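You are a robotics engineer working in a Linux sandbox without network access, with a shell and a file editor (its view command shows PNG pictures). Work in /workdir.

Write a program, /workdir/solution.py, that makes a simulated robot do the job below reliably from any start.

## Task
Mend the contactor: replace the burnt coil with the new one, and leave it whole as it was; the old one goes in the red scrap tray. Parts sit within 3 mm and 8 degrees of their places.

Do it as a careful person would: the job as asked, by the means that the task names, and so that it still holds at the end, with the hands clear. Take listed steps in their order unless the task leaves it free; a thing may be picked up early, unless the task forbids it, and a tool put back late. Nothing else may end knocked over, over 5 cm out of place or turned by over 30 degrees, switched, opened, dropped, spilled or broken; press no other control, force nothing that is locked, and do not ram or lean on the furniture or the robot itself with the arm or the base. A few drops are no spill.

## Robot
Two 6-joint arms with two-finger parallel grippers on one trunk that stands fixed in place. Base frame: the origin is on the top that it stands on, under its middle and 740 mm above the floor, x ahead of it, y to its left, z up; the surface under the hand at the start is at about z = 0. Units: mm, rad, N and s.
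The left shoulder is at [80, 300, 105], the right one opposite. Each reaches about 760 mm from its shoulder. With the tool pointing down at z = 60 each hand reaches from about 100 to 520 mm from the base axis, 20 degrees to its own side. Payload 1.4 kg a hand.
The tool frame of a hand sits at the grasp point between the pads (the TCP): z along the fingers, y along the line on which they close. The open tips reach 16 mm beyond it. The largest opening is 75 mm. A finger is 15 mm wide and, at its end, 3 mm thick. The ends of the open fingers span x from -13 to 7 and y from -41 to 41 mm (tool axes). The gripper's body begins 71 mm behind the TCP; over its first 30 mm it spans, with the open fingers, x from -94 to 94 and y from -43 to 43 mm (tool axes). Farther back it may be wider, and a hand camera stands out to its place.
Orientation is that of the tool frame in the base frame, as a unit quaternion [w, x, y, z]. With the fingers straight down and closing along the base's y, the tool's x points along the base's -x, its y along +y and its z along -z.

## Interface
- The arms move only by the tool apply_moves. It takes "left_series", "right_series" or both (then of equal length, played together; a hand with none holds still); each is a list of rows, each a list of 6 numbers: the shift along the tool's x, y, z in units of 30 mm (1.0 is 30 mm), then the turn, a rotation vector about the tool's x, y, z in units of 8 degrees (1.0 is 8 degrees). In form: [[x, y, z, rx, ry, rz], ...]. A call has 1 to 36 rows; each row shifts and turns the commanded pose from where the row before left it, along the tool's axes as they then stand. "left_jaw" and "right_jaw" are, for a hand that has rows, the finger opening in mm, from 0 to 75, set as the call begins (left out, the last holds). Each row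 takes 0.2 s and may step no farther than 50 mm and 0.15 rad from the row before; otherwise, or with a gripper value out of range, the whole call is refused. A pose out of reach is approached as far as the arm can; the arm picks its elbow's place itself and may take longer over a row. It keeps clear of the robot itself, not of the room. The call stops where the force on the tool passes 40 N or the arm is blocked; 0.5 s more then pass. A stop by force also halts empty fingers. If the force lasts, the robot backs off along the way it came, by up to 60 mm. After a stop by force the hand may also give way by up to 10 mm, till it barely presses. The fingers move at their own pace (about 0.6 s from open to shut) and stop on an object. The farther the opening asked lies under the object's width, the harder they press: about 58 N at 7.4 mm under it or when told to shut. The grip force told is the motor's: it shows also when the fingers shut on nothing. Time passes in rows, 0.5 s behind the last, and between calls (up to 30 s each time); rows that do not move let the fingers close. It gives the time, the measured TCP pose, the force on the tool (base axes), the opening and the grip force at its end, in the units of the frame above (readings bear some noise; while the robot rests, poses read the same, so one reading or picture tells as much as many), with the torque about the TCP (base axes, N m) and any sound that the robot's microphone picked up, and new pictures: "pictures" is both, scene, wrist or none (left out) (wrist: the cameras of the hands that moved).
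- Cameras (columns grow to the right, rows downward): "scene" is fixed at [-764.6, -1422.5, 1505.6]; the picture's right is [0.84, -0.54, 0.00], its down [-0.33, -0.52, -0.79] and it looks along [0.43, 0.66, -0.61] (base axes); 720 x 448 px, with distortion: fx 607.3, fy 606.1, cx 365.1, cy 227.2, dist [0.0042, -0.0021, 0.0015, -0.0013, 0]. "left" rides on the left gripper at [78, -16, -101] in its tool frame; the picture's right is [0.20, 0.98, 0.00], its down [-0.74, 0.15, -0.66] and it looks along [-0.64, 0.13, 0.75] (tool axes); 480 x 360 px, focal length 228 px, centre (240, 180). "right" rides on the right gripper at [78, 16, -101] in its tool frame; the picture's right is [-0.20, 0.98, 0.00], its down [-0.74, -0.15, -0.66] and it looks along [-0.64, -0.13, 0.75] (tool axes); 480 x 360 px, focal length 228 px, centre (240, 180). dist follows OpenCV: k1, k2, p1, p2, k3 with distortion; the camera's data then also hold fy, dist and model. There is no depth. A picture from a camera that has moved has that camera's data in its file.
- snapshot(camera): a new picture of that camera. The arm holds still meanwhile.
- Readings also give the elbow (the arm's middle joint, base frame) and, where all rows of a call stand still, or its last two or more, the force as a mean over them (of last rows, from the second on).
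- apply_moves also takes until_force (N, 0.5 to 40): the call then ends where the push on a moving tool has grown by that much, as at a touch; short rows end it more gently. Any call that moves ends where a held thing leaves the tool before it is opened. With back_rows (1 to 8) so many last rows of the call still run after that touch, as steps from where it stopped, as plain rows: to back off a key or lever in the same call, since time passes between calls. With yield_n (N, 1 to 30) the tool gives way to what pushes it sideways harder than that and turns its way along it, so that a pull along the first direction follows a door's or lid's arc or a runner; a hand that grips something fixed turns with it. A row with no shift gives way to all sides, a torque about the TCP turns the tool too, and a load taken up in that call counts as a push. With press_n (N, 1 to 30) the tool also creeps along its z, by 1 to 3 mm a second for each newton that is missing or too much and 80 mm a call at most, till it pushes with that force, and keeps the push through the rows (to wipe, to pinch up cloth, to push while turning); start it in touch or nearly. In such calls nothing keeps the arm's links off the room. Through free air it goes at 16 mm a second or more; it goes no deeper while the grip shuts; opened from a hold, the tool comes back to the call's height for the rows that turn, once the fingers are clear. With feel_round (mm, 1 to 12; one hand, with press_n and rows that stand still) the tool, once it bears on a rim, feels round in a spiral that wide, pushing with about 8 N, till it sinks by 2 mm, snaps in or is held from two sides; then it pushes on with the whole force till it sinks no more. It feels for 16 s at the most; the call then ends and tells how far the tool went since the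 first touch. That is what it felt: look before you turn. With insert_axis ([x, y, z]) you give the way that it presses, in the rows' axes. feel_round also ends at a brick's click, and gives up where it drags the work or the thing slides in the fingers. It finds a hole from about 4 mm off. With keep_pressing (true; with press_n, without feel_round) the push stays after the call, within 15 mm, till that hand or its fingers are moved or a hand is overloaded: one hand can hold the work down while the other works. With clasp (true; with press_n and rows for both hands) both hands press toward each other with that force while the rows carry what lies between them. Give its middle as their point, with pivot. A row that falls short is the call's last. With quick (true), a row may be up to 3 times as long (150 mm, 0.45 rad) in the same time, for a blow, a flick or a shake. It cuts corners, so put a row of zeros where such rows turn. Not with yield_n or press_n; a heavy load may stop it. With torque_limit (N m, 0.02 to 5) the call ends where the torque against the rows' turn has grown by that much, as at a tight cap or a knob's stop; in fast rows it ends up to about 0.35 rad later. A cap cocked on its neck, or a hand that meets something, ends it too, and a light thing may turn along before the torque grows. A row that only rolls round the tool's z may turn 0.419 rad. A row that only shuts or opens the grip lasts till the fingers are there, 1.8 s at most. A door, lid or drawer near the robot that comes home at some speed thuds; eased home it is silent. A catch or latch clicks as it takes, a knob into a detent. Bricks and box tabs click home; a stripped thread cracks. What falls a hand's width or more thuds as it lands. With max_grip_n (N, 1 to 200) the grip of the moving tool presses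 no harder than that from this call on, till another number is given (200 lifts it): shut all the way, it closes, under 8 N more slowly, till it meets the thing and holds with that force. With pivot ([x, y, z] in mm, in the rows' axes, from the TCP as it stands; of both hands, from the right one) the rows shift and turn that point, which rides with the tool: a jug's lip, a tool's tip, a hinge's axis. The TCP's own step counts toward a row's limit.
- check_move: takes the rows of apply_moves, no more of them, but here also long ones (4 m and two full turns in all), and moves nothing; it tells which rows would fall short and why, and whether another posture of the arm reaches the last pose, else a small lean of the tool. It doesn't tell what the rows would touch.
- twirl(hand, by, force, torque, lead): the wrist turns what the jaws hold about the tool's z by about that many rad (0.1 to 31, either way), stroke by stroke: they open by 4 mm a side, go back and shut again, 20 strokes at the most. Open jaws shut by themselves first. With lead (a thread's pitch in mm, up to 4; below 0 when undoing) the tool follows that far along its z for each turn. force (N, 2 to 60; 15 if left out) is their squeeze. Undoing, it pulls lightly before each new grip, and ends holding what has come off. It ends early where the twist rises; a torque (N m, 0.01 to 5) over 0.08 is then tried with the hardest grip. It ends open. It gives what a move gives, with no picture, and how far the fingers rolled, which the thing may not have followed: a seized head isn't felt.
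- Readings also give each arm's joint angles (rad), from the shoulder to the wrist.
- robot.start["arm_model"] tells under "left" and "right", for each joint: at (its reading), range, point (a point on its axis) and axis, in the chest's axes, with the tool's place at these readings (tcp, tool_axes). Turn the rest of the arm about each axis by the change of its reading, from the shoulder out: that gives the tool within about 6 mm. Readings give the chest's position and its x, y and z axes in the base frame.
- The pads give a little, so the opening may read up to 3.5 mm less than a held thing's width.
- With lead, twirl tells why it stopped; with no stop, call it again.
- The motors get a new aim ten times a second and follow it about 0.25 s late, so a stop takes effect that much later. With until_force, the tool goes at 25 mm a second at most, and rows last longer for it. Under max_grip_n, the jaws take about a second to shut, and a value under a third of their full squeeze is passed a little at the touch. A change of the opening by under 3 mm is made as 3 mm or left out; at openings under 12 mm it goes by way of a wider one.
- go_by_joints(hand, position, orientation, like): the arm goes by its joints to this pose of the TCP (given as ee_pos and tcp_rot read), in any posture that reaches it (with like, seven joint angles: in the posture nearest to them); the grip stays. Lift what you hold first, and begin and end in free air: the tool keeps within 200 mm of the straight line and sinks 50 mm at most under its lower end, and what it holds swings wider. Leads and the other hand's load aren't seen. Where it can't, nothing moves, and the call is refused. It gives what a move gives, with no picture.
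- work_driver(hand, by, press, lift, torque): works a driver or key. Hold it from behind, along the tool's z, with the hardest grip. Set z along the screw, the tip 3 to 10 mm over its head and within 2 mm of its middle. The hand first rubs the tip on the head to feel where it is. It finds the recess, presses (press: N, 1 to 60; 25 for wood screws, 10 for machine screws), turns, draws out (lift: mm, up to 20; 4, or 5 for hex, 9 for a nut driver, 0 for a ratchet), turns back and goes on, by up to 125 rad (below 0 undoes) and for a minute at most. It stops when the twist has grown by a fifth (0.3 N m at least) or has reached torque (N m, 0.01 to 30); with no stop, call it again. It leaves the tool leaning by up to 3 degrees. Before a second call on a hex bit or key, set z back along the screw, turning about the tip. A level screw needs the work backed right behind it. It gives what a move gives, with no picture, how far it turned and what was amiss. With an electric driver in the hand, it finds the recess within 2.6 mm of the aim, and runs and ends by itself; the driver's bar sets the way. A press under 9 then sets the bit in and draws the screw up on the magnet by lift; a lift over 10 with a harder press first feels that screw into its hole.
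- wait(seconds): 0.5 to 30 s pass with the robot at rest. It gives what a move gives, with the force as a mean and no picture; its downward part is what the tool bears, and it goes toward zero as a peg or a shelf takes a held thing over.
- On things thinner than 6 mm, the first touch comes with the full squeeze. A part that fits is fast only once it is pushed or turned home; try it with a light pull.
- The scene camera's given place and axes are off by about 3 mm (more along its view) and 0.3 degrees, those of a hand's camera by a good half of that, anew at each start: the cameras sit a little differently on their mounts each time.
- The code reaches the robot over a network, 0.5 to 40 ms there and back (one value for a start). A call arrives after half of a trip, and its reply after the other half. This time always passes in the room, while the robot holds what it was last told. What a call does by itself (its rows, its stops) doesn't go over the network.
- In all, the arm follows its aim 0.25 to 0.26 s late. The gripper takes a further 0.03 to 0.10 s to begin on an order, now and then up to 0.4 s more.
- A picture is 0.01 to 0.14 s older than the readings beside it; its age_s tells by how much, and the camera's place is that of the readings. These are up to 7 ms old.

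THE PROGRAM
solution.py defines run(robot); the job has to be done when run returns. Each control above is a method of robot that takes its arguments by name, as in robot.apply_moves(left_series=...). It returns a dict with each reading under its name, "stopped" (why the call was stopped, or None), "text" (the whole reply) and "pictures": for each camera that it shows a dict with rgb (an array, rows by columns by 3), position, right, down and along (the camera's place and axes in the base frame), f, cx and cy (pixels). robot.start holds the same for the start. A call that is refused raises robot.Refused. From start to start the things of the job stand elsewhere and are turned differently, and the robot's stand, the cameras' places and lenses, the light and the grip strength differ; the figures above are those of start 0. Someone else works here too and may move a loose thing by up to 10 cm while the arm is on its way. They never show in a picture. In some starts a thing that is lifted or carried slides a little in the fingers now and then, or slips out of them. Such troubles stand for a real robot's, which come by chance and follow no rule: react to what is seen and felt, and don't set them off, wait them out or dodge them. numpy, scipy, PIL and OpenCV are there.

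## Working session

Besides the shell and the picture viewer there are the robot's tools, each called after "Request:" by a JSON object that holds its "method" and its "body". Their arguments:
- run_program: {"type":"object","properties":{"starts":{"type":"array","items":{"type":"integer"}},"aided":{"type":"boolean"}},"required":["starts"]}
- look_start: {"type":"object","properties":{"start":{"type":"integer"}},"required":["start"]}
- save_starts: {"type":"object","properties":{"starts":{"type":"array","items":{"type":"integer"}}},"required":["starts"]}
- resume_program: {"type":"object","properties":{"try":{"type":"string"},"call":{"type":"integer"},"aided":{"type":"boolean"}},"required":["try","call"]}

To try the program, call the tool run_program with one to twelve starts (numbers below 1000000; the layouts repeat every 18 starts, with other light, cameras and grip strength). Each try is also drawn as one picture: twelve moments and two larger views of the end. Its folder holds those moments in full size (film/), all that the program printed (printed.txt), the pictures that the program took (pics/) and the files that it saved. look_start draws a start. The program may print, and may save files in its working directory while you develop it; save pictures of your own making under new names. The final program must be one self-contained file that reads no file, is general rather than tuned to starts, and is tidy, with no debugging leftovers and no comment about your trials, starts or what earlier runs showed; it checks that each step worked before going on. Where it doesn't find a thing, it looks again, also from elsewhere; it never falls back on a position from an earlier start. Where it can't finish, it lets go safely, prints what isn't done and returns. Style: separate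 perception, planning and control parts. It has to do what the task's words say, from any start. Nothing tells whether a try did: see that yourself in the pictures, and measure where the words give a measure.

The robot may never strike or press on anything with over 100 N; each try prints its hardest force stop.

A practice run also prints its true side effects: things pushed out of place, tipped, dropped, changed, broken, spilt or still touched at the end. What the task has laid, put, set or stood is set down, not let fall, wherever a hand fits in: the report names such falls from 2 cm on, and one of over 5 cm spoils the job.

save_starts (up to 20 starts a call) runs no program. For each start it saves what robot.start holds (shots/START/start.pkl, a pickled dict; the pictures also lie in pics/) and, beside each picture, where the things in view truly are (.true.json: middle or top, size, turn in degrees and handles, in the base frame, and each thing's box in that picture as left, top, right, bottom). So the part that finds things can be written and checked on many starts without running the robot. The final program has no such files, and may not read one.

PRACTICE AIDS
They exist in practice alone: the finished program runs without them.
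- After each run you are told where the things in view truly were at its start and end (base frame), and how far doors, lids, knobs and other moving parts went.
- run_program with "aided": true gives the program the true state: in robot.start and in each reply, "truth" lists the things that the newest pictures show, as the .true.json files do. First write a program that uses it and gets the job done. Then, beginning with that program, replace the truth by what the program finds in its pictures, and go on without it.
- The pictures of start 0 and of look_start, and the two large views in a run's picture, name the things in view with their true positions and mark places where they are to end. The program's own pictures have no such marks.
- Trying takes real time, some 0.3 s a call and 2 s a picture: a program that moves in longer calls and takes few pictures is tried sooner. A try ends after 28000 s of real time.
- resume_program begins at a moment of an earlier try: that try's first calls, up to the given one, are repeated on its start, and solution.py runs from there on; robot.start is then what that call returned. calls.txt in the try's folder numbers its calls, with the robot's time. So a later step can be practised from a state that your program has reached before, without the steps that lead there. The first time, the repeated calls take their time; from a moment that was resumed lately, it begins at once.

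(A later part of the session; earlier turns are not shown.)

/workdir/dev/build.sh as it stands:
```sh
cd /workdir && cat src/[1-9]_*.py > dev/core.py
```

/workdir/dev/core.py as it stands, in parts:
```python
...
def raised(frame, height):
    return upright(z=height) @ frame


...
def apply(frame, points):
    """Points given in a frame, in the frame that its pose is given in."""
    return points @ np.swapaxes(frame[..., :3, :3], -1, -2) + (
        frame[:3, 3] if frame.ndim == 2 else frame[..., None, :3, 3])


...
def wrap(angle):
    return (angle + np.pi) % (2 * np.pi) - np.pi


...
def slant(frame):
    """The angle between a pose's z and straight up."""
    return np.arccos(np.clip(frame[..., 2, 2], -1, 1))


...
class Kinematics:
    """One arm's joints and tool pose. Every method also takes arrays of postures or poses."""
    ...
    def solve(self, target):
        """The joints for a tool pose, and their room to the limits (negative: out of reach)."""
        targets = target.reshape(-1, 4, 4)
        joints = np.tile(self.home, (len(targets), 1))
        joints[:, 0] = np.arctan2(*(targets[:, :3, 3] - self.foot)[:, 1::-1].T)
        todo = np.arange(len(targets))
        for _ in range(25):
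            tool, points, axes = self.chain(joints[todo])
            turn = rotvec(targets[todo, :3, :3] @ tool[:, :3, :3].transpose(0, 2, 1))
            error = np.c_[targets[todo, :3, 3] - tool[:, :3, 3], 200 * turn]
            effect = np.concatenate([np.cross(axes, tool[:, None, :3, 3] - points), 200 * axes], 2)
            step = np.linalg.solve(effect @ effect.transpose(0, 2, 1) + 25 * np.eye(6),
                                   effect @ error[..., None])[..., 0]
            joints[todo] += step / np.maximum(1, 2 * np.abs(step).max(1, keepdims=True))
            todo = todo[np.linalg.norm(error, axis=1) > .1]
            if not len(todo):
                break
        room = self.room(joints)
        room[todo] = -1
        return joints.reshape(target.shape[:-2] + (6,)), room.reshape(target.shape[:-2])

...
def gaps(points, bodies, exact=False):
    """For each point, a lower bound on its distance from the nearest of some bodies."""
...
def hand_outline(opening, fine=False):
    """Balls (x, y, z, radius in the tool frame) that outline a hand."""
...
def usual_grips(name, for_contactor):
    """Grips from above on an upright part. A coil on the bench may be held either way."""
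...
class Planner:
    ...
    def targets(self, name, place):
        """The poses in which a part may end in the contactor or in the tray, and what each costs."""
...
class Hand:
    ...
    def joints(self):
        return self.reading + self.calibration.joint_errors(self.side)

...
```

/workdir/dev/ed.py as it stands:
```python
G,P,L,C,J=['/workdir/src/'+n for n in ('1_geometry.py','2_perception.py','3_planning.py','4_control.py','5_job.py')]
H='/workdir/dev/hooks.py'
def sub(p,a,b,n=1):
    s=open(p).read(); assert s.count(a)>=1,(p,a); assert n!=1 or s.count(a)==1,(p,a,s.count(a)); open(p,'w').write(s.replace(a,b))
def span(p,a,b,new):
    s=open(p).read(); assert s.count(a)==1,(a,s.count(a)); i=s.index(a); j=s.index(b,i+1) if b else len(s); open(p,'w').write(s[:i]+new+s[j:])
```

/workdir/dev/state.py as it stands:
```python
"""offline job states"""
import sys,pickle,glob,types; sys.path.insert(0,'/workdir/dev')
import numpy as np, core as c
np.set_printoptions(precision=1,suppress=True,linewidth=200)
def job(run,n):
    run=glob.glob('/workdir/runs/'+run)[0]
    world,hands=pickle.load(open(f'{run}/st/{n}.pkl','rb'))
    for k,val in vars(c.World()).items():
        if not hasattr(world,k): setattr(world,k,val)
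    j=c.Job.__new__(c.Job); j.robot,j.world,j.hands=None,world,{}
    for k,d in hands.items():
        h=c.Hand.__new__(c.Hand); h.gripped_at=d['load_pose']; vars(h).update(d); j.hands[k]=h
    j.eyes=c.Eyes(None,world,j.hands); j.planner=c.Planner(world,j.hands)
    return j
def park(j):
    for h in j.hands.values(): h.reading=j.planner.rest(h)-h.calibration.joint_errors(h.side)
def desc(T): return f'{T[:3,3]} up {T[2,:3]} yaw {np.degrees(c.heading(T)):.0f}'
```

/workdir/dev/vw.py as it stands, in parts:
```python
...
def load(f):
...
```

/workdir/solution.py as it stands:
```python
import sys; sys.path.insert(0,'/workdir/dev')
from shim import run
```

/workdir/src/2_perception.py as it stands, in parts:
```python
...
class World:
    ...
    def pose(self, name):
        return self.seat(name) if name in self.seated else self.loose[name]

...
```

```bash
cd /workdir && ls runs/023_start7/film runs/023_start7/pics | head -60; dev/lg 023_start7 93 104 200
```

```text
runs/023_start7/film:
00_0s.png
01_31s.png
02_49s.png
03_73s.png
04_98s.png
05_118s.png
06_157s.png
07_189s.png
08_237s.png
09_285s.png
10_330s.png
11_396s.png

runs/023_start7/pics:
000_left.json
000_left.png
000_right.json
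000_right.png
000_scene.json
000_scene.png
004_scene.json
004_scene.png
005_right.json
005_right.png
006_left.json
006_left.png
011_right.json
011_right.png
015_right.json
015_right.png
035_right.json
035_right.png
045_right.json
045_right.png
050_right.json
050_right.png
054_right.json
054_right.png
061_right.json
061_right.png
070_right.json
070_right.png
076_left.json
076_left.png
079_left.json
079_left.png
085_left.json
085_left.png
094_left.json
094_left.png
100_right.json
100_right.png
103_right.json
103_right.png
109_right.json
109_right.png
117_right.json
117_right.png
123_right.json
[ 93] view right a=False q=0.00 n=0 innov [0. 0. 0.] [0. 0. 0.] None
[ 93] locate burnt coil fallen r33 merit 4.3 score 1.03 q 0.61 n 235 [ 215.74 -321.04 3.55] yaw 90.3 tilt 0.9 up [-0.01 -0.01 1. ] ERR [-3.9 0.8 0.6] yaw 0.2 1.3s
[ 93] > bring new coil contactor
[ 93] > take new coil contactor
[ 93] > approach new coil contactor
[ 93] > choose new coil contactor
[ 93] transfers ['new coil', 'contactor'] 2 plans 3.4s
[ 93] plan cost 20.3 right w38 grip-tilt 12 bench target [110.69 128.31 0. ] yaw 30.0 tilt 0.0
[ 93] plan cost 23.3 right w38 grip-tilt 12 bench target [ 170.69 -171.69 0. ] yaw 0.0 tilt 0.0
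[ 93] > feasible right
[ 95] move right 4r d=[ 0. 0. -0.] {'right_jaw': 56.0} -> [ 220.1 -316.4 88. ] F[-0.2 -0.4 -1.2] w56.0 g0.1 
[ 96] move right 36r d=[-100.28 308.13 -81.58] -> [123. 46.1 137. ] F[ 0. -1.6 -0.8] w56.0 g0.0 
[ 97] move right 7r d=[-88.99 69.55 77. ] -> [15.4 99.6 70.4] F[-0.3 -2. -0.7] w56.0 g0.0 
[ 98] view right a=False q=0.00 n=0 innov [0. 0. 0.] [0. 0. 0.] None
[ 98] locate new coil standing r24 merit 5.5 score 1.95 q 0.66 n 255 [23.78 90.24 3.73] yaw 66.8 tilt 0.7 up [0.01 0.01 1. ] ERR [3.6 4.3 3.8] yaw -0.3 0.5s
[ 98] > choose new coil contactor
[ 98] transfers ['new coil', 'contactor'] 3 plans 0.1s
[ 98] plan cost 27.4 right w38 grip-tilt 35 bench target [110.69 127.4 1.41] yaw -0.0 tilt 3.5
[ 98] plan cost 30.3 right w38 grip-tilt 5 bench target [ 170.69 -171.69 0. ] yaw 90.0 tilt 0.0
[ 98] > feasible right
[ 99] check right hand would fall short: row 11 (row 11: the arm would meet the robot's body; short by 18.0 mm and 0.0 rad; another posture of the arm reaches the last pose)
[ 99] NOT feasible
[ 99] > feasible right
[100] check right hand would fall short: row 11 (row 11: the arm would meet the robot's body; short by 18.0 mm and 0.0 rad; another posture of the arm reaches the last pose)
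[100] NOT feasible
[100] transfers ['new coil', 'contactor'] 2 plans 0.1s
[100] plan cost 30.3 right w38 grip-tilt 5 bench target [ 170.69 -171.69 0. ] yaw 90.0 tilt 0.0
[100] plan cost 32.7 right w38 grip-tilt 5 bench target [110.69 128.31 0. ] yaw 90.0 tilt 0.0
[100] > feasible right
[101] check right hand would fall short: row 11 (row 11: the arm would meet the robot's body; short by 28.0 mm and 0.0 rad; another posture of the arm reaches the last pose)
[101] NOT feasible
[101] > feasible right
[102] check right hand would fall short: row 11 (row 11: the arm would meet the robot's body; short by 28.0 mm and 0.0 rad; another posture of the arm reaches the last pose)
[102] NOT feasible
[102] transfers ['new coil', 'contactor'] 7 plans 1.0s
[102] plan cost 22.2 left w38 grip-tilt 36 bench target [230.69 249.49 1.81] yaw 180.0 tilt 4.5
[102] plan cost 23.3 left w38 grip-tilt 30 bench target [230.69 248.31 0. ] yaw 150.0 tilt 0.0
[102] > feasible left
[103] move right 31r d=[ 560.62 -359.87 -291.88] -> [ 212.8 -403.1 183.3] F[ 1.2 1.6 -0.4] w56.0 g0.0 
```

```bash
cd /workdir && ls runs/022_start7 runs/022_start14; cat runs/022_start7/solution.py 2>/dev/null | head -70
```

```text
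runs/022_start14:
calls.txt
film
film.png
mast.pkl
pics
printed.txt
solution.py

runs/022_start7:
calls.txt
film
film.png
mast.pkl
pics
printed.txt
solution.py
import sys; sys.path.insert(0,'/workdir/dev')
from exp_mast import run
```

View /workdir/runs/023_start7/film/08_237s.png

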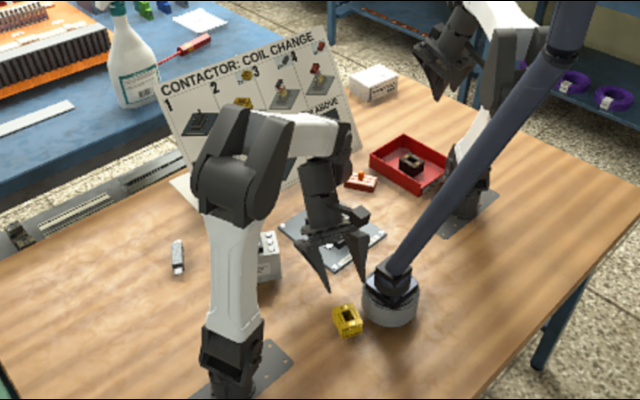

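```bash
cd /workdir && cat dev/exp_mast.py; python - <<'EOF'
import pickle
d=pickle.load(open('/workdir/runs/022_start7/mast.pkl','rb'))
print(type(d),len(d)); print(d[0] if isinstance(d,list) else d.keys())
import collections,re
print(collections.Counter(re.sub(r'[\d.]+','#',x[-1])[:170] for x in d).most_common(12))
EOF
```

```text
import sys,pickle; sys.path.insert(0,'/workdir/dev')
import core as c,numpy as np
def run(robot):
    j=c.Job(robot); rng=np.random.default_rng(int(abs(robot.start['left_ee_pos'][0])*10)); out=[]
    for h in j.hands.values(): h.follow(j.planner.rest(h)[None])
    side=['left','right'][rng.integers(2)]; h=j.hands[side]
    for jaw in (75,40):
      h.set_jaw(jaw); n=0
      while n<220:
        r,b=rng.uniform(60,200),rng.uniform(-1.7,1.7)
        tool=c.pointing_down((r*np.cos(b),r*np.sin(b),rng.choice([22,22,40,80,130])),rng.uniform(-3.2,3.2),rng.uniform(-.4,.8))
        q,room=h.arm.solve(tool)
        if room<.03: continue
        cl=c.clearance(h.arm,q,c.hand_outline(jaw),[c.Body(c.MAST,slack=0)])[0]
        if not -5<cl<75 or c.clearance(h.arm,q,c.hand_outline(jaw),[c.Body(c.FEET)])[0]<10: continue
        path=c.between(np.array([h.command,q]),10)[1:]
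        txt=robot.check_move(**{side+'_series':h._rows(path)})['text']; n+=1
        out.append((side,jaw,path,txt))
    pickle.dump((out,{k:v for k,v in robot.start.items() if k!='pictures'}),open('mast.pkl','wb'))
    print(sum('short' in o[3] for o in out),len(out))
<class 'tuple'> 2Traceback (most recent call last):
  File "<stdin>", line 3, in <module>
AttributeError: 'tuple' object has no attribute 'keys'
```

```bash
cd /workdir/dev && cat > t.py <<'EOF'
import pickle,collections,re,numpy as np,core as c
np.set_printoptions(precision=1,suppress=True,linewidth=200)
al=[]
for s in (0,7,14):
    out,start=pickle.load(open(f'/workdir/runs/022_start{s}/mast.pkl','rb'))
    al+=[(c.Kinematics(start,o[0]),*o) for o in out]
print(collections.Counter(re.sub(r'[\d.]+','#',x[-1])[:190] for x in al).most_common(8))
print([a[-1] for a in al if 'short' in a[-1]][:4])
print(start.keys()); print(start['arm_model']['left'].keys(), start['arm_model'].keys())
EOF
python t.py
```

```text
[('every row is in reach', 1127), ("right hand would fall short: row # (row #: the arm would meet the robot's body; short by # mm and # rad; no clear posture reaches the last pose from here; it does with the tool turned by [#,", 49), ("right hand would fall short: row # (row #: the arm would meet the robot's body; short by # mm and # rad; no clear posture reaches the last pose from here; it does with the tool turned by [-#", 41), ("right hand would fall short: row # (row #: the arm would meet the robot's body; short by # mm and # rad; no clear posture reaches the last pose from here)", 28), ('right hand would fall short: row # (row #: the arm would meet the other arm; short by # mm and # rad; no clear posture reaches the last pose from here; it does with the tool turned by [#, #,', 11), ("left hand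 would fall short: row # (row #: the arm would meet the robot's body; short by # mm and # rad; no clear posture reaches the last pose from here; it does with the tool turned by [-#,", 10), ("right hand would fall short: row #, # (row #: the arm would meet the robot's body; short by # mm and # rad; another posture of the arm reaches the last pose)", 9), ('right hand would fall short: row # (row #: the arm would meet the other arm; short by # mm and # rad; no clear posture reaches the last pose from here; it does with the tool turned by [#, -#', 8)]
['right hand would fall short: row 10 (row 10: the arm would meet the other arm; short by 23.0 mm and 0.035 rad; no clear posture reaches the last pose from here; it does with the tool turned by [0.105, 0.244, -0.017] rad about the base axes)', 'right hand would fall short: row 10 (row 10: the arm would meet the other arm; short by 13.0 mm and 0.017 rad; no clear posture reaches the last pose from here; it does with the tool turned by [-0.035, 0.262, 0.0] rad about the base axes)', "right hand would fall short: row 9, 10 (row 9: the arm would meet the robot's body; short by 36.0 mm and 0.262 rad; another posture of the arm reaches the last pose)", "right hand would fall short: row 10 (row 10: the arm would meet the robot's body; short by 23.0 mm and 0.017 rad; no clear posture reaches the last pose from here; it does with the tool turned by [0.489, 0.175, 0.07] rad about the base axes)"]
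dict_keys(['stopped', 'text', 'time', 'left_ee_pos', 'left_tcp_rot', 'left_force', 'left_ft_torque', 'left_grip_width', 'left_finger_force', 'left_joint angles', 'left_elbow', 'right_ee_pos', 'right_tcp_rot', 'right_force', 'right_ft_torque', 'right_grip_width', 'right_finger_force', 'right_joint angles', 'right_elbow', 'chest position', 'chest axes', 'truth', 'arm_model'])
dict_keys(['at', 'range', 'point', 'axis', 'slides', 'tcp', 'tool_axes']) dict_keys(['left', 'right'])
```

```bash
cd /workdir/dev && cat > t.py <<'EOF'
import pickle,collections,re,numpy as np,core as c
np.set_printoptions(precision=0,suppress=True,linewidth=200)
rows=[]
for s in (0,7,14):
    out,start=pickle.load(open(f'/workdir/runs/022_start{s}/mast.pkl','rb'))
    for side,jaw,path,txt in out:
        if 'other arm' in txt or ('short' in txt and 'body' not in txt): continue
        arm=c.Kinematics(start,side); ol=c.hand_outline(jaw,True)
        tool=arm.tool(path)
        pts=c.apply(tool,ol[:,:3])
        g=c.gaps(pts,[c.Body(c.MAST,slack=0)])-ol[:,3]
        k,i=np.unravel_index(g.argmin(),g.shape)
        rows.append((g.min(),'short' in txt,k,ol[i],pts[k,i],jaw,txt[34:100]))
rows.sort(key=lambda r:r[0])
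for r in rows:
    if (r[1] and r[0]>6) or (not r[1] and r[0]<9): print('%.0f'%r[0],'REF' if r[1] else 'ok ',r[2],r[3],r[4],r[5])
EOF
python t.py
```

```text
-6 ok  8 [  80.    0. -105.   30.] [ -6.  39. 160.] 40
-5 ok  9 [  80.    0. -105.   30.] [ 40. -16. 115.] 75
-5 ok  9 [  80.    0. -105.   30.] [-10.  42. 154.] 40
-5 ok  9 [  80.    0. -105.   30.] [ 41. -46.  90.] 75
-4 ok  9 [  80.    0. -105.   30.] [ 56. -14. 116.] 40
-4 ok  9 [  80.    0. -105.   30.] [ 70. -11.  70.] 40
-4 ok  9 [  80.    0. -105.   30.] [  9. -22. 178.] 75
-4 ok  9 [  80.    0. -105.   30.] [ 24.  -8. 156.] 75
-3 ok  9 [  80.    0. -105.   30.] [ 13.   3. 192.] 40
-3 ok  9 [  7.  64. -72.   0.] [29. -7. 79.] 75
-3 ok  9 [  80.    0. -105.   30.] [ 22. -46. 117.] 75
-3 ok  9 [  80.    0. -105.   30.] [ -4.  43. 145.] 75
-3 ok  9 [  80.    0. -105.   30.] [  6.  58. 117.] 75
-3 ok  9 [  7.  64. -72.   0.] [ -9.  14. 134.] 75
-3 ok  8 [  80.    0. -105.   30.] [ 15.  25. 161.] 40
-3 ok  9 [  80.    0. -105.   30.] [ 17.  51. 117.] 75
-2 ok  9 [  80.    0. -105.   30.] [ 34. -52. 100.] 40
-2 ok  9 [  80.    0. -105.   30.] [  7.  63. 108.] 40
-2 ok  9 [  7.  64. -72.   0.] [20. 26. 76.] 75
-1 ok  9 [-90.  46. -64.   0.] [ 27. -17.  77.] 40
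-1 ok  9 [  80.    0. -105.   30.] [ 27. -30. 127.] 75
-1 ok  9 [  80.    0. -105.   30.] [ 45.  31. 119.] 40
-1 ok  9 [  7.  64. -72.   0.] [ 13. -30.  86.] 75
-0 ok  9 [  80.    0. -105.   30.] [44. 50. 93.] 40
-0 ok  9 [  80.    0. -105.   30.] [ 32.   2. 149.] 75
-0 ok  9 [  80.    0. -105.   30.] [ 35. -54.  83.] 75
-0 ok  9 [  80.    0. -105.   30.] [  8.  65. 116.] 40
0 ok  9 [  80.    0. -105.   30.] [ 25. -20. 149.] 40
0 ok  9 [  80.    0. -105.   30.] [ 17. -61.  89.] 75
0 ok  8 [  80.    0. -105.   30.] [ 46.  50. 115.] 75
0 ok  9 [  80.    0. -105.   30.] [ 24. -59. 118.] 75
1 ok  9 [  80.    0. -105.   30.] [ 29.  13. 149.] 40
1 ok  9 [  80.    0. -105.   30.] [  5.  68. 111.] 75
1 ok  9 [  80.    0. -105.   30.] [ 54.  37. 114.] 40
1 ok  9 [ 7. 22. 16.  0.] [37. 28. 10.] 40
1 ok  9 [  80.    0. -105.   30.] [62. 20. 92.] 40
2 ok  9 [  80.    0. -105.   30.] [ 41.   3. 130.] 40
2 ok  9 [-16.  42.   0.   0.] [ 29. -22.  91.] 75
2 ok  9 [  7.  44. -52.   0.] [ 27. -25.  90.] 40
2 ok  9 [  80.    0. -105.   30.] [ 33.  52. 122.] 75
2 ok  9 [  80.    0. -105.   30.] [  3.  14. 225.] 40
2 ok  9 [  7.  64. -72.   0.] [-28.  21. 180.] 75
3 ok  9 [  80.    0. -105.   30.] [ 39.  13. 126.] 75
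3 ok  9 [  80.    0. -105.   30.] [ 39.  -8. 134.] 75
3 ok  9 [  80.    0. -105.   30.] [ 40. -55. 100.] 40
3 ok  9 [  80.    0. -105.   30.] [ 57. -35. 113.] 40
3 ok  9 [  80.    0. -105.   30.] [ 20. -41. 142.] 40
3 ok  9 [-16. -42.   0.   0.] [ 23. -30.  90.] 75
3 ok  9 [-56.  43. -48.   0.] [38.  4. 92.] 40
3 ok  9 [  80.    0. -105.   30.] [ 26. -20. 158.] 40
3 ok  9 [  80.    0. -105.   30.] [  3. -47. 146.] 40
4 ok  9 [  7.  64. -72.   0.] [-25.  24. 147.] 75
4 ok  9 [  80.    0. -105.   30.] [-18. -57. 128.] 40
4 ok  9 [  80.    0. -105.   30.] [ 53.  35. 124.] 40
4 ok  9 [  80.    0. -105.   30.] [ 58.  -3. 124.] 40
4 ok  9 [-19.  44. -52.   0.] [37.  8. 91.] 40
4 ok  9 [-29.  59. -44.   0.] [ 39. -29.  52.] 75
4 ok  9 [  7.  62. -50.   0.] [ -8.  -4. 177.] 75
4 ok  9 [  80.    0. -105.   30.] [ 66. -17. 119.] 75
4 ok  9 [  7.  44. -13.   0.] [40. -1. 94.] 75
4 ok  9 [  7.  62. -50.   0.] [27. 41. 54.] 75
4 ok  9 [ 7. 40. 16.  0.] [30. 25. 67.] 75
5 ok  9 [  80.    0. -105.   30.] [-11.  61. 125.] 75
5 ok  9 [  80.    0. -105.   30.] [60. 60. 76.] 40
5 ok  9 [  80.    0. -105.   30.] [ 42. -26. 125.] 40
5 ok  9 [-32.  62. -52.   0.] [ 5. 40. 95.] 75
5 ok  9 [  80.    0. -105.   30.] [ 21. -65. 124.] 40
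5 ok  9 [  80.    0. -105.   30.] [ 42.  30. 125.] 40
5 ok  9 [  80.    0. -105.   30.] [-19.  66.  88.] 40
5 ok  9 [  7. -47. -72.   0.] [ 26. -30.  95.] 40
5 ok  9 [  80.    0. -105.   30.] [ 23. -42. 144.] 75
5 ok  9 [  80.    0. -105.   30.] [ 13.  31. 184.] 40
6 ok  9 [  80.    0. -105.   30.] [ 51. -16. 126.] 40
6 ok  9 [ -6.  44. -52.   0.] [42.  1. 92.] 40
6 ok  9 [  80.    0. -105.   30.] [ 22. -42. 146.] 40
6 ok  9 [-25. -46. -64.   0.] [  2. -41.  90.] 40
6 ok  9 [  7.  64. -72.   0.] [40. -5. 94.] 75
6 ok  9 [  80.    0. -105.   30.] [ 43. -38. 126.] 75
6 ok  9 [  80.    0. -105.   30.] [ 41. -58. 111.] 75
6 ok  9 [  80.    0. -105.   30.] [ 57. -42. 126.] 40
6 ok  9 [  7. -53. -32.   0.] [51.  7. 55.] 75
6 ok  8 [  80.    0. -105.   30.] [-18.  59. 130.] 40
6 ok  9 [  80.    0. -105.   30.] [ 69. -41.  57.] 75
6 ok  9 [  80.    0. -105.   30.] [ 56. -47.  86.] 75
6 ok  9 [-24.  44.  -8.   0.] [32. 26. 94.] 75
6 REF 9 [-90.  46. -64.   0.] [-15.   6. 201.] 75
6 ok  9 [  80.    0. -105.   30.] [  1. -11. 246.] 40
6 ok  9 [  7.  46. -16.   0.] [  3. -41.  96.] 75
6 REF 9 [-90.  46. -64.   0.] [41.  5. 71.] 75
6 ok  9 [-90.   0. -64.   0.] [ -6.  -4. 177.] 40
6 REF 9 [-90. -46. -64.   0.] [ -4. -26. 108.] 40
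7 ok  9 [ -44.    0. -170.   45.] [ 30.  -5. 221.] 40
7 ok  9 [  80.    0. -105.   30.] [ 44. -18. 127.] 75
7 ok  9 [  80.    0. -105.   30.] [ 16.  13. 204.] 40
7 REF 9 [-58.  62. -56.   0.] [  6. -41.  84.] 75
7 ok  9 [  7.  53. -32.   0.] [41. 32. 55.] 75
7 ok  9 [  80.    0. -105.   30.] [ 62.  33. 124.] 40
7 ok  9 [-58.  62. -50.   0.] [32. 28. 97.] 75
7 REF 9 [-90. -46. -64.   0.] [-20. -15. 206.] 75
7 ok  9 [  80.    0. -105.   30.] [-17.  46. 237.] 75
7 REF 9 [-47.  38. -36.   0.] [  1. -43.  95.] 40
7 ok  9 [  80.    0. -105.   30.] [ 42.  58. 108.] 75
7 ok  9 [-58.  62. -50.   0.] [ 8. 40. 86.] 75
7 ok  9 [ -4.  55. -36.   0.] [37. 39. 55.] 75
7 ok  9 [-21.  51. -28.   0.] [ 2. 54. 57.] 75
7 REF 8 [-58. -62. -50.   0.] [ 27. -33.  96.] 75
7 ok  9 [  80.    0. -105.   30.] [85.  5. 87.] 75
7 ok  9 [  80.    0. -105.   30.] [ 28.  39. 141.] 75
7 ok  9 [  80.    0. -105.   30.] [ 45.   1. 141.] 75
7 ok  9 [  80.    0. -105.   30.] [-33. -55. 134.] 40
7 ok  9 [-16.  39. -40.   0.] [53. -4. 55.] 40
8 ok  9 [-53.  59. -44.   0.] [11. 40. 97.] 75
8 ok  9 [  7. -57. -40.   0.] [42. 31. 56.] 75
8 ok  9 [  7.  44. -50.   0.] [ 32. -29.  90.] 40
8 ok  9 [  80.    0. -105.   30.] [69. 19. 88.] 75
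8 ok  9 [  80.    0. -105.   30.] [ 13.  37. 186.] 40
8 ok  9 [-25.  46. -64.   0.] [-32.  27. 191.] 40
8 ok  9 [  80.    0. -105.   30.] [ 64. -33.  90.] 75
8 ok  9 [  80.    0. -105.   30.] [ 22.  67. 128.] 75
8 ok  9 [  80.    0. -105.   30.] [ 46.   1. 138.] 40
8 REF 9 [-90. -46. -64.   0.] [  4. -21. 135.] 75
8 ok  9 [-31.  61. -48.   0.] [ 9. 41. 95.] 75
8 ok  9 [  80.    0. -105.   30.] [ 21.  20. 185.] 40
8 ok  9 [  7. -22.  16.   0.] [43. 31. 26.] 40
8 ok  9 [  7. -46. -16.   0.] [21. 36. 95.] 75
8 ok  9 [ -4.  38. -36.   0.] [ 2. 55. 56.] 40
8 REF 8 [-53.  59. -44.   0.] [  0. -45.  98.] 75
8 ok  9 [-19. -62. -56.   0.] [ 1. 45. 87.] 75
8 ok  9 [  7. -64. -72.   0.] [40. 12. 92.] 75
8 ok  9 [-90.  12. -64.   0.] [ 14. -16. 116.] 40
9 ok  9 [ -4.  55. -36.   0.] [55.  3. 58.] 75
9 ok  9 [  80.    0. -105.   30.] [ 28.  45. 131.] 40
9 ok  9 [  80.    0. -105.   30.] [ 40.  17. 139.] 40
9 REF 9 [-34.  20. -20.   0.] [53. -8. 58.] 40
9 ok  9 [  80.    0. -105.   30.] [-23. -68. 125.] 40
9 REF 9 [-19. -62. -52.   0.] [  5. -43.  95.] 75
9 ok  9 [  80.    0. -105.   30.] [ 34.  45. 129.] 75
9 ok  9 [  80.    0. -105.   30.] [ 14. -23. 204.] 75
9 ok  9 [-20.  43.  -4.   0.] [34. 28. 94.] 75
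9 REF 9 [-90. -46. -64.   0.] [ 11. -41.  66.] 75
9 REF 8 [-90. -34. -64.   0.] [ 14. -23. 101.] 75
9 ok  9 [  7. -40.  16.   0.] [55.  4.  9.] 75
9 ok  9 [  80.    0. -105.   30.] [ 23. -45. 148.] 75
9 REF 8 [-90.  46. -64.   0.] [ 17. -10. 118.] 40
9 REF 9 [  7. -40.  16.   0.] [ 45. -30.  27.] 75
10 REF 9 [-90.  46. -64.   0.] [ 35.  12. 100.] 75
10 REF 9 [-58. -64. -72.   0.] [-10. -28. 135.] 75
11 REF 9 [-90.  46. -64.   0.] [-15.  -2. 220.] 40
11 REF 8 [-90. -46. -64.   0.] [-12. -28. 152.] 75
12 REF 8 [-90. -46. -64.   0.] [ 11. -26. 109.] 40
12 REF 9 [-32. -45. -56.   0.] [  5. -47.  99.] 40
13 REF 9 [-58.  62. -50.   0.] [ -5.   0. 201.] 75
15 REF 9 [  7.  34. -28.   0.] [ -4. -50. 104.] 40
16 REF 9 [  80.    0. -105.   30.] [78. 46. 63.] 75
17 REF 9 [  7.  62. -52.   0.] [-30. -39. 167.] 75
17 REF 8 [-45. -62. -56.   0.] [ -7. -52. 103.] 75
18 REF 9 [-68. -46. -64.   0.] [  0. -56.  95.] 40
20 REF 9 [  7. -36. -32.   0.] [ -3. -57. 110.] 40
22 REF 9 [  8. -46. -64.   0.] [-28. -40. 194.] 40
29 REF 9 [  7. -62. -56.   0.] [-3. 77. 72.] 75
32 REF 9 [-45.  62. -56.   0.] [-3. 80. 78.] 75
33 REF 9 [  80.    0. -105.   30.] [ 37.  90. 138.] 75
34 REF 9 [  80.    0. -105.   30.] [  5. 114.  83.] 40
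34 REF 9 [-45.  62. -52.   0.] [ 39. -68.  84.] 75
34 REF 9 [  7. -62. -56.   0.] [ 3. 83. 73.] 75
36 REF 9 [-44.  61. -48.   0.] [ 5. 83. 83.] 75
36 REF 9 [  80.    0. -105.   30.] [ 47.  88. 149.] 75
38 REF 9 [-90. -46. -64.   0.] [ 16. -70. 121.] 75
38 REF 9 [  80.    0. -105.   30.] [  7. 107. 136.] 75
41 REF 9 [  80.    0. -105.   30.] [-26. 102. 132.] 75
43 REF 9 [-58. -62. -56.   0.] [62. 68. 87.] 75
46 REF 9 [  80.    0. -105.   30.] [ 61.  93. 142.] 75
46 REF 7 [-90. -46. -64.   0.] [ 12. -81. 128.] 40
48 REF 9 [  80.    0. -105.   30.] [ -13. -115.  146.] 75
50 REF 9 [-90.  46. -64.   0.] [ 15. -84. 133.] 75
50 REF 9 [-41.  59. -44.   0.] [ 23. -92. 100.] 75
51 REF 9 [  80.    0. -105.   30.] [  34. -110.  144.] 40
51 REF 9 [-2. 22. 16.  0.] [ 33. -89.  70.] 40
56 REF 9 [  7. -62. -56.   0.] [76. 76. 78.] 75
59 REF 9 [-58.  44. -50.   0.] [   2. -110.   98.] 40
60 REF 9 [-68.  46. -64.   0.] [ 42. -95. 109.] 40
72 REF 8 [  80.    0. -105.   30.] [ 22. 137. 190.] 40
72 REF 9 [-79. -46. -64.   0.] [ 80. -89. 122.] 75
73 REF 9 [  80.    0. -105.   30.] [ -19. -140.  156.] 40
91 REF 9 [  7.  47. -72.   0.] [ 16. 139.  97.] 40
```

```bash
cd /workdir/dev && cat > t.py <<'EOF'
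from state import *
j=job('023_start7',120); park(j); w=j.world; name='new coil'
fr=w.pose(name); print(desc(fr)); 
h=j.hands['left']; print(np.degrees(h.arm.limits).round(), h.arm.foot, np.degrees(j.hands['right'].arm.limits).round())
for g in c.usual_grips(name,False)[::2]:
    tool=fr@g.pose
    q,room=h.arm.solve(np.array([tool,c.raised(tool,58)]))
    print(g.width,'tilt %.0f'%np.degrees(np.pi-c.slant(tool)),'x',tool[:3,0],'room',np.degrees(room),'q',np.degrees(q[0]).round())
EOF
python t.py
```

```text
[23.2 89.2  2.4] up [0. 0. 1.] yaw 67
[[-148.  173.]
 [ -88.  118.]
 [   2.  175.]
 [ -88.   88.]
 [   2.  178.]
 [-118.  118.]] [ 59.9 300.1   0. ] [[-148.  173.]
 [ -88.  118.]
 [   2.  175.]
 [ -88.   88.]
 [   2.  178.]
 [-118.  118.]]
46 tilt 0 x [-0.4 -0.9 -0. ] room [-65.  -61.9] q [ -84. -109.  136.  153.   90.  -17.]
46 tilt 10 x [-0.4 -0.9 -0.2] room [-113.1  -61.8] q [-261.   -8.  135.   64.   92. -194.]
46 tilt 20 x [-0.4 -0.9 -0.3] room [-111.2  -61.5] q [-259.    1.  127.   72.   94. -192.]
46 tilt 30 x [-0.3 -0.8 -0.5] room [-109.8 -109.8] q [-258.   11.  119.   80.   96. -190.]
46 tilt 40 x [-0.3 -0.7 -0.6] room [-108.7 -108.7] q [-257.   20.  111.   89.   96. -188.]
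46 tilt 5 x [ 0.4  0.9 -0.1] room [-110.5 -110.5] q [-259.   -3.  130.   48.   89.  -12.]
46 tilt 15 x [ 0.4  0.9 -0.3] room [-112.2 -112.2] q [-260.  -12.  138.   40.   86.  -13.]
46 tilt 25 x [ 0.4  0.8 -0.4] room [-114.3  -81.9] q [-262.  -22.  146.   32.   83.  -14.]
46 tilt 35 x [ 0.3  0.8 -0.6] room [-84.8 -81.5] q [ -85. -108.  148.  173.  101.  165.]
38 tilt 0 x [ 0.9 -0.4 -0. ] room [-100.4 -100.4] q [-248.   -9.  136.   53.   90.  -92.]
38 tilt 10 x [ 0.9 -0.4 -0.2] room [-108.4 -108.4] q [-256.   -8.  134.   56.   80. -100.]
38 tilt 20 x [ 0.9 -0.4 -0.3] room [-116.1  -68.4] q [-264.   -5.  132.   60.   71. -109.]
38 tilt 30 x [ 0.8 -0.3 -0.5] room [-69.2 -65.9] q [ -91. -111.  120.  157.  117.   62.]
38 tilt 40 x [ 0.7 -0.3 -0.6] room [-66.2 -62.3] q [ -97. -113.  115.  154.  123.   52.]
38 tilt 5 x [-0.9  0.4 -0.1] room [-78.2 -75.1] q [ -87. -110.  125.  166.   85. -111.]
38 tilt 15 x [-0.9  0.4 -0.3] room [-165.9  -74.3] q [-260.   -9.  135.   51.  105. -284.]
38 tilt 25 x [-0.8  0.4 -0.4] room [-158.1 -158.1] q [-252.  -10.  136.   51.  115. -276.]
38 tilt 35 x [-0.8  0.3 -0.6] room [-149.1 -149.1] q [-244.   -8.  137.   53.  125. -267.]
```

```bash
cd /workdir/dev && cat > t2.py <<'EOF'
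from state import *
import time
j=job('023_start7',120)
rng=np.random.default_rng(0)
for h in j.hands.values():
    a=h.arm; print(a.axes.round(2), a.home)
    q=rng.uniform(a.limits[:,0]+.05,a.limits[:,1]-.05,size=(60000,6)); T=a.tool(q)
    out=np.linalg.norm(T[:,:2,3]-a.foot[:2],axis=1); b=np.arctan2(*(T[:,:2,3]-a.foot[:2]).T[::-1])
    ok=(T[:,2,3]>5)&(T[:,2,3]<250)&(c.slant(T)>np.pi-1)&(out>90)&(np.abs(c.wrap(b+q[:,0]))<1.2)
    t0=time.time(); s,room=a.solve(T[ok]); print(ok.sum(),(room>0).mean(),time.time()-t0)
    bad=room<=0; print(np.degrees(np.c_[q[ok][bad],s[bad]][:8]).round())
EOF
python t2.py
cat > t3.py <<'EOF'
from ed import *
sub(G,"        joints[:, 0] = np.arctan2(*(targets[:, :3, 3] - self.foot)[:, 1::-1].T)\n",
"""        joints[:, 0] = self.axes[0, 2] * np.arctan2(*(targets[:, :3, 3] - self.foot)[:, 1::-1].T)
""")
sub(G,"""        room = self.room(joints)
        room[todo]""","""        joints = wrap(joints)
        room = self.room(joints)
        room[todo]""")
EOF
python t3.py; sh build.sh; python t2.py
```

```text
[[ 0.  0. -1.]
 [ 0.  1.  0.]
 [ 0.  1.  0.]
 [ 0.  1.  0.]
 [ 1. -0. -0.]
 [ 0.  0.  1.]] [0.  0.4 1.3 1.4 1.6 0. ]
2901 0.4584625991037573 0.06984376907348633
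[[ 154.    7.  132.   -0.   95.   66. -206.    7.  132.   -0.   95.   66.]
 [ 133.   17.   62.   84.   59.  -73. -227.   17.   62.   84.   59.  -73.]
 [-102.  -23.  125.   68.   63.  -60.   78.  -88.  118.  159.  117.  120.]
 [ 109.    5.  152.   17.  139.  -72.  -71. -136.  142.  179.   41.  108.]
 [ 141.   -4.  142.   67.   43. -108. -219.   -4.  142.   67.   43. -108.]
 [-116.  -37.  139.   58.   71.   72.   64.  -90.  135.  155.  109. -108.]
 [ 141.   56.   39.   79.   63.   75. -219.   56.   39.   79.   63.   75.]
 [  94.   22.  117.   36.   40.   98. -266.   22.  117.   36.   40. -262.]]
[[ 0.  0.  1.]
 [-0.  1.  0.]
 [-0.  1.  0.]
 [-0.  1.  0.]
 [-1. -0.  0.]
 [-0.  0. -1.]] [0.  0.1 1.7 1.3 1.6 0. ]
965 0.9212435233160622 0.01589179039001465
[[ 161.   31.  109.   29.   34.  113. -199.   31.  109.   29.   34.  113.]
 [ 133.  -74.  155.   61.   43.   55. -227.  -74.  155.   61.   43.   55.]
 [  71.  -62.    8.  -76.   87.    3. -109.   41.   57.   31.   93. -177.]
 [ 155.  -75.  165.   78.   69.   60. -205.  -75.  165.   78.   69.   60.]
 [-112.  -80.   32.  -79.   89.   20.   68.   46.   62.   19.   91. -160.]
 [ 144.  -11.  158.   40.   55.   76. -216.  -11.  158.   40.   55.   76.]
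 [-115.  -83.   20.  -85.   95.   30.   65.   57.   59.   32.   85. -150.]
 [-101.  -78.   11.  -82.   79.   28.   79.   56.   59.   34.  101. -152.]]
[[ 0.  0. -1.]
 [ 0.  1.  0.]
 [ 0.  1.  0.]
 [ 0.  1.  0.]
 [ 1. -0. -0.]
 [ 0.  0.  1.]] [0.  0.4 1.3 1.4 1.6 0. ]
2901 0.9900034470872113 0.050159454345703125
[[-141.  -69.  127.   75.  119.  111. -171.  -71.  128.   69.   96.   92.]
 [ 104.   58.   49.   76.  137.  -89.  104.   92.  -21.  112.  137.  -89.]
 [  52.   52.   31.   69.  132.  -75.   52.   68.   -3.   86.  132.  -75.]
 [ 133.   55.   47.   44.  126. -101.  133.   87.  -20.   78.  126. -101.]
 [-101.  -74.  133.   73.  112.  -36. -124.  -75.  133.   70.   94.  -51.]
 [-131.   66.   36.   80.  140.  -69. -131.   87.   -8.  103.  140.  -69.]
 [ 164.   58.   44.   40.   46.  109.  164.   88.  -16.   71.   46.  109.]
 [  15.   40.   49.   55.  128. -115.   15.   74.  -21.   91.  128. -115.]]
[[ 0.  0.  1.]
 [-0.  1.  0.]
 [-0.  1.  0.]
 [-0.  1.  0.]
 [-1. -0.  0.]
 [-0.  0. -1.]] [0.  0.1 1.7 1.3 1.6 0. ]
965 0.9823834196891191 0.017057180404663086
[[  71.  -62.    8.  -76.   87.    3. -109.   41.   57.   31.   93. -177.]
 [-112.  -80.   32.  -79.   89.   20.   68.   46.   62.   19.   91. -160.]
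 [-115.  -83.   20.  -85.   95.   30.   65.   57.   59.   32.   85. -150.]
 [-101.  -78.   11.  -82.   79.   28.   79.   56.   59.   34.  101. -152.]
 [  61.  -79.   19.  -76.   65.  -61. -119.   54.   59.   24.  115.  119.]
 [-108.  -72.   19.  -82.  106.   -0.   72.   47.   58.   31.   74.  180.]
 [ -81.  -77.   11.  -67.   99.  -26.   99.   56.   59.   19.   81.  154.]
 [  26.  -13.  171.   69.  124.  -77. -154. -138.  163.  107.   56.  103.]]
```

```bash
cd /workdir && for s in 0 3 5 6 8 10 13 14 15 17; do echo "== $s"; awk '/> fit_in/{n=$0; sub(/.*fit_in/,"",n); printf "\n%s:",n} /> sink/{printf " s%s",$(NF-1)} /TROUBLE/{printf " T"}' runs/023_start$s/log.txt | tr '\n' ';'; echo; done; dev/lg 023_start0 95 175 210 | grep -v -E "> (rise|feel_down|bear_down|feasible|carry|release|grasp|take|back_off|approach|line_up|choose)|50 None" | grep -E "held|sink|TROUBLE|bring|plan|locate|refine" | head -70
```

```text
== 0
 T; right: s26 s0 s0 s0 s0 s0 s0 s0 s0 s0 s0 s0 s0 s0 s0 T; left: s26 s0; left: s10 s0 s0; left: s12 s0; left: s47 s19 s0
== 3
; left: s26 s0; left: s10 s0 s0; left: s12 s0 s0 s0 s0 s0 s0 s0; left: s47 s19 s0
== 5
; right: s26 s0; right: s10 s0; right: s12 s0; right: s47 s19 s0
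== 6
; left: s26 s0; left: s10 s0; left: s12 s0; left: s47 s19 s0
== 8
; right: s26 s0; right: s10 s0; right: s12 s0 s0; right: s47 s19 s19 s19 s19 s19 s19 s19 s0 s0
== 10
; left: s26 s0; right: s10 s0; left: s12 s0; left: s47 s19 s0
== 13
; left: s26 s0; left: s10 s0; left: s12 s0; left: s47 s19 s0
== 14
 T T; right: s26 s0; right: s10 s0; right: T; right: s12 s0; right: s47 s19 s0
== 15
; right: s26 s0; right: s10 s0; right: s12 s0; right: s47 s19 s0
== 17
; right: s26 s0; right: s10 s0; right: s12 s0; right: s47 s19 s0
[ 96] locate burnt coil fallen r33 merit 5.5 score 2.07 q 0.65 n 206 [ 334.52 -218.03 3.66] yaw 91.2 tilt 0.4 up [0. 0.01 1. ] ERR [ 0.3 -0.7 0.7] yaw 0.7 1.4s
[ 96] > bring new coil contactor
[ 96] transfers ['new coil', 'contactor'] 2 plans 0.2s
[ 96] plan cost 29.0 right w38 grip-tilt 30 bench target [279.01 -97.52 0. ] yaw -150.0 tilt 0.0
[ 96] plan cost 29.2 right w38 grip-tilt 35 bench target [278.55 -96.73 1.41] yaw -150.0 tilt 3.5
[100] locate new coil standing r24 merit 3.9 score 1.70 q 0.43 n 208 [ 79.48 161.69 -4.95] yaw 37.4 tilt 0.3 up [-0. -0. 1.] ERR [-8.5 16.3 -4.9] yaw 0.9 0.5s
[103] TROUBLE Trouble('the fingers met something on their way round the new coil')
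[115] locate new coil fallen r231 merit 5.6 score 4.56 q 0.56 n 302 [ 87.37 146.58 0.74] yaw 126.7 tilt 0.2 up [0. 0. 1.] ERR [-0.2 0.8 0.8] yaw 0.2 3.6s
[115] > bring new coil contactor
[115] transfers ['new coil', 'contactor'] 6 plans 0.1s
[115] plan cost 7.3 right w46 grip-tilt 40 contactor target [309.39 51.43 31. ] yaw 0.4 tilt 0.0
[115] plan cost 7.3 right w46 grip-tilt 35 contactor target [309.39 51.43 31. ] yaw 0.4 tilt 0.0
[119] locate new coil fallen r33 merit 5.0 score 1.71 q 0.62 n 246 [ 86.02 147.1 2.24] yaw -53.1 tilt 0.7 up [-0.01 -0. 1. ] ERR [-1.5 1.3 2.3] yaw 0.5 0.9s
[123] refine new coil q 0.42 n 168 rel [ 1.51 -0.5 0.07] [-0.06 -0.06 -0.03] ERR [-2. 2.7 2.4] yaw 0.5
[130] held new coil TrueSLID q 0.45 n 171 change [ 0.33 10.38 -0.17] [ 2.57 0.43 -3.73] rel [-4.48 -1.33 69.24] [ 0.17 11.3 0.41] ERR [ 2.5 -0.4 -4. ] yaw 0.4
[134] held new coil True q 0.82 n 185 change [ 0.03 0.03 -0.23] [ 0.51 -0.01 0.05] rel [-0.12 -2.56 73.92] [-0.38 0.28 -0.37] ERR [ 3. -0.5 -3. ] yaw 0.6
[134] > sink 26 right
[136] held new coil True q 0.83 n 172 change [-0.04 -0.02 0.05] [ 0.25 0.07 -0.09] rel [-0.09 2.12 58.09] [-0.23 0.26 0.07] ERR [ 3. 0.2 -2.8] yaw 0.1
[138] held new coil True q 0.81 n 172 change [-0.02 -0. 0.04] [ 0.03 0.04 -0.03] rel [-1.37 -2.03 56.48] [-0.78 0.45 -0.41] ERR [ 3.8 0.2 -2.4] yaw 0.6
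[140] held new coil True q 0.81 n 173 change [ 0.02 -0.02 -0.01] [ 0.03 -0.1 -0.04] rel [-1.21 0.31 56.9 ] [-0.23 0.34 -0.32] ERR [ 3.9 -0.6 -2. ] yaw 0.7
[142] held new coil True q 0.82 n 172 change [ 0.03 -0. 0.03] [ 0.09 -0.05 -0.05] rel [-0.08 0.22 57.44] [ 0.21 -0.08 -0.99] ERR [ 3.9 -0.8 -2.5] yaw 0.0
[142] > sink 0 right
[147] held new coil True q 0.76 n 167 change [-0.27 0.61 0.14] [-0.7 0.12 -1.6 ] rel [-0.6 0.54 40.29] [-0.53 -0.29 0.18] ERR [ 2.3 -0.3 -3.6] yaw 0.2
[152] held new coil True q 0.77 n 172 change [ 0.05 -0.03 -0.03] [-0.23 0.08 0.12] rel [-2.57 -1.52 61.53] [-1.25 -0.15 0.09] ERR [ 2.4 -0.2 -3.4] yaw 0.1
[154] held new coil True q 0.78 n 178 change [-0.01 0.02 -0.01] [ 0.23 0.05 -0.08] rel [-1.69 1.12 62.7 ] [-0.13 -0.1 0.39] ERR [ 2.3 0.1 -3.2] yaw 0.4
[156] held new coil True q 0.77 n 175 change [ 0.02 -0.02 0.02] [-0.15 -0.07 -0.01] rel [-0.6 -0.78 61.07] [-0.44 -0.01 -0. ] ERR [ 2.4 0.3 -3.9] yaw -0.0
[158] held new coil True q 0.79 n 178 change [-0.02 0.19 -0.19] [ 2.44 -0.38 0.02] rel [ 3.5 -1.53 62.29] [-0.68 -0.51 -0.46] ERR [ 4.4 -0.3 -3.6] yaw 0.5
[160] held new coil True q 0.76 n 169 change [ 0.02 -0.19 0.19] [-2.46 0.41 0.01] rel [-0.75 -0.89 60.72] [-0.56 -0. -0.14] ERR [ 2.2 0.3 -3.2] yaw 0.9
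[162] held new coil True q 0.77 n 182 change [-0.03 0.12 -0.12] [ 1.27 -0.14 0.01] rel [ 2.58 -1.63 62.27] [-0.65 -0.7 -0.66] ERR [ 3.4 -0.5 -3.7] yaw 0.3
[164] held new coil True q 0.78 n 167 change [-0.02 -0.14 0.17] [-1.69 0.19 -0.02] rel [-0.56 0.09 59.87] [-0.41 -0.15 -0.38] ERR [ 2.4 0.2 -4.1] yaw 0.6
[165] > sink 0 right
[170] held new coil True q 0.77 n 166 change [-0.01 -0.06 -0.07] [ 0.13 -0.08 0.31] rel [-0.73 0.54 40.12] [-0.21 -0.2 0.3 ] ERR [ 2.2 -0.4 -3.8] yaw 0.3
[175] held new coil True q 0.79 n 169 change [-0.03 0. 0.02] [0.35 0.09 0.1 ] rel [-0.94 -1.12 59.53] [-0.63 -0.34 0.27] ERR [ 3. 0.1 -3.4] yaw 0.3
```

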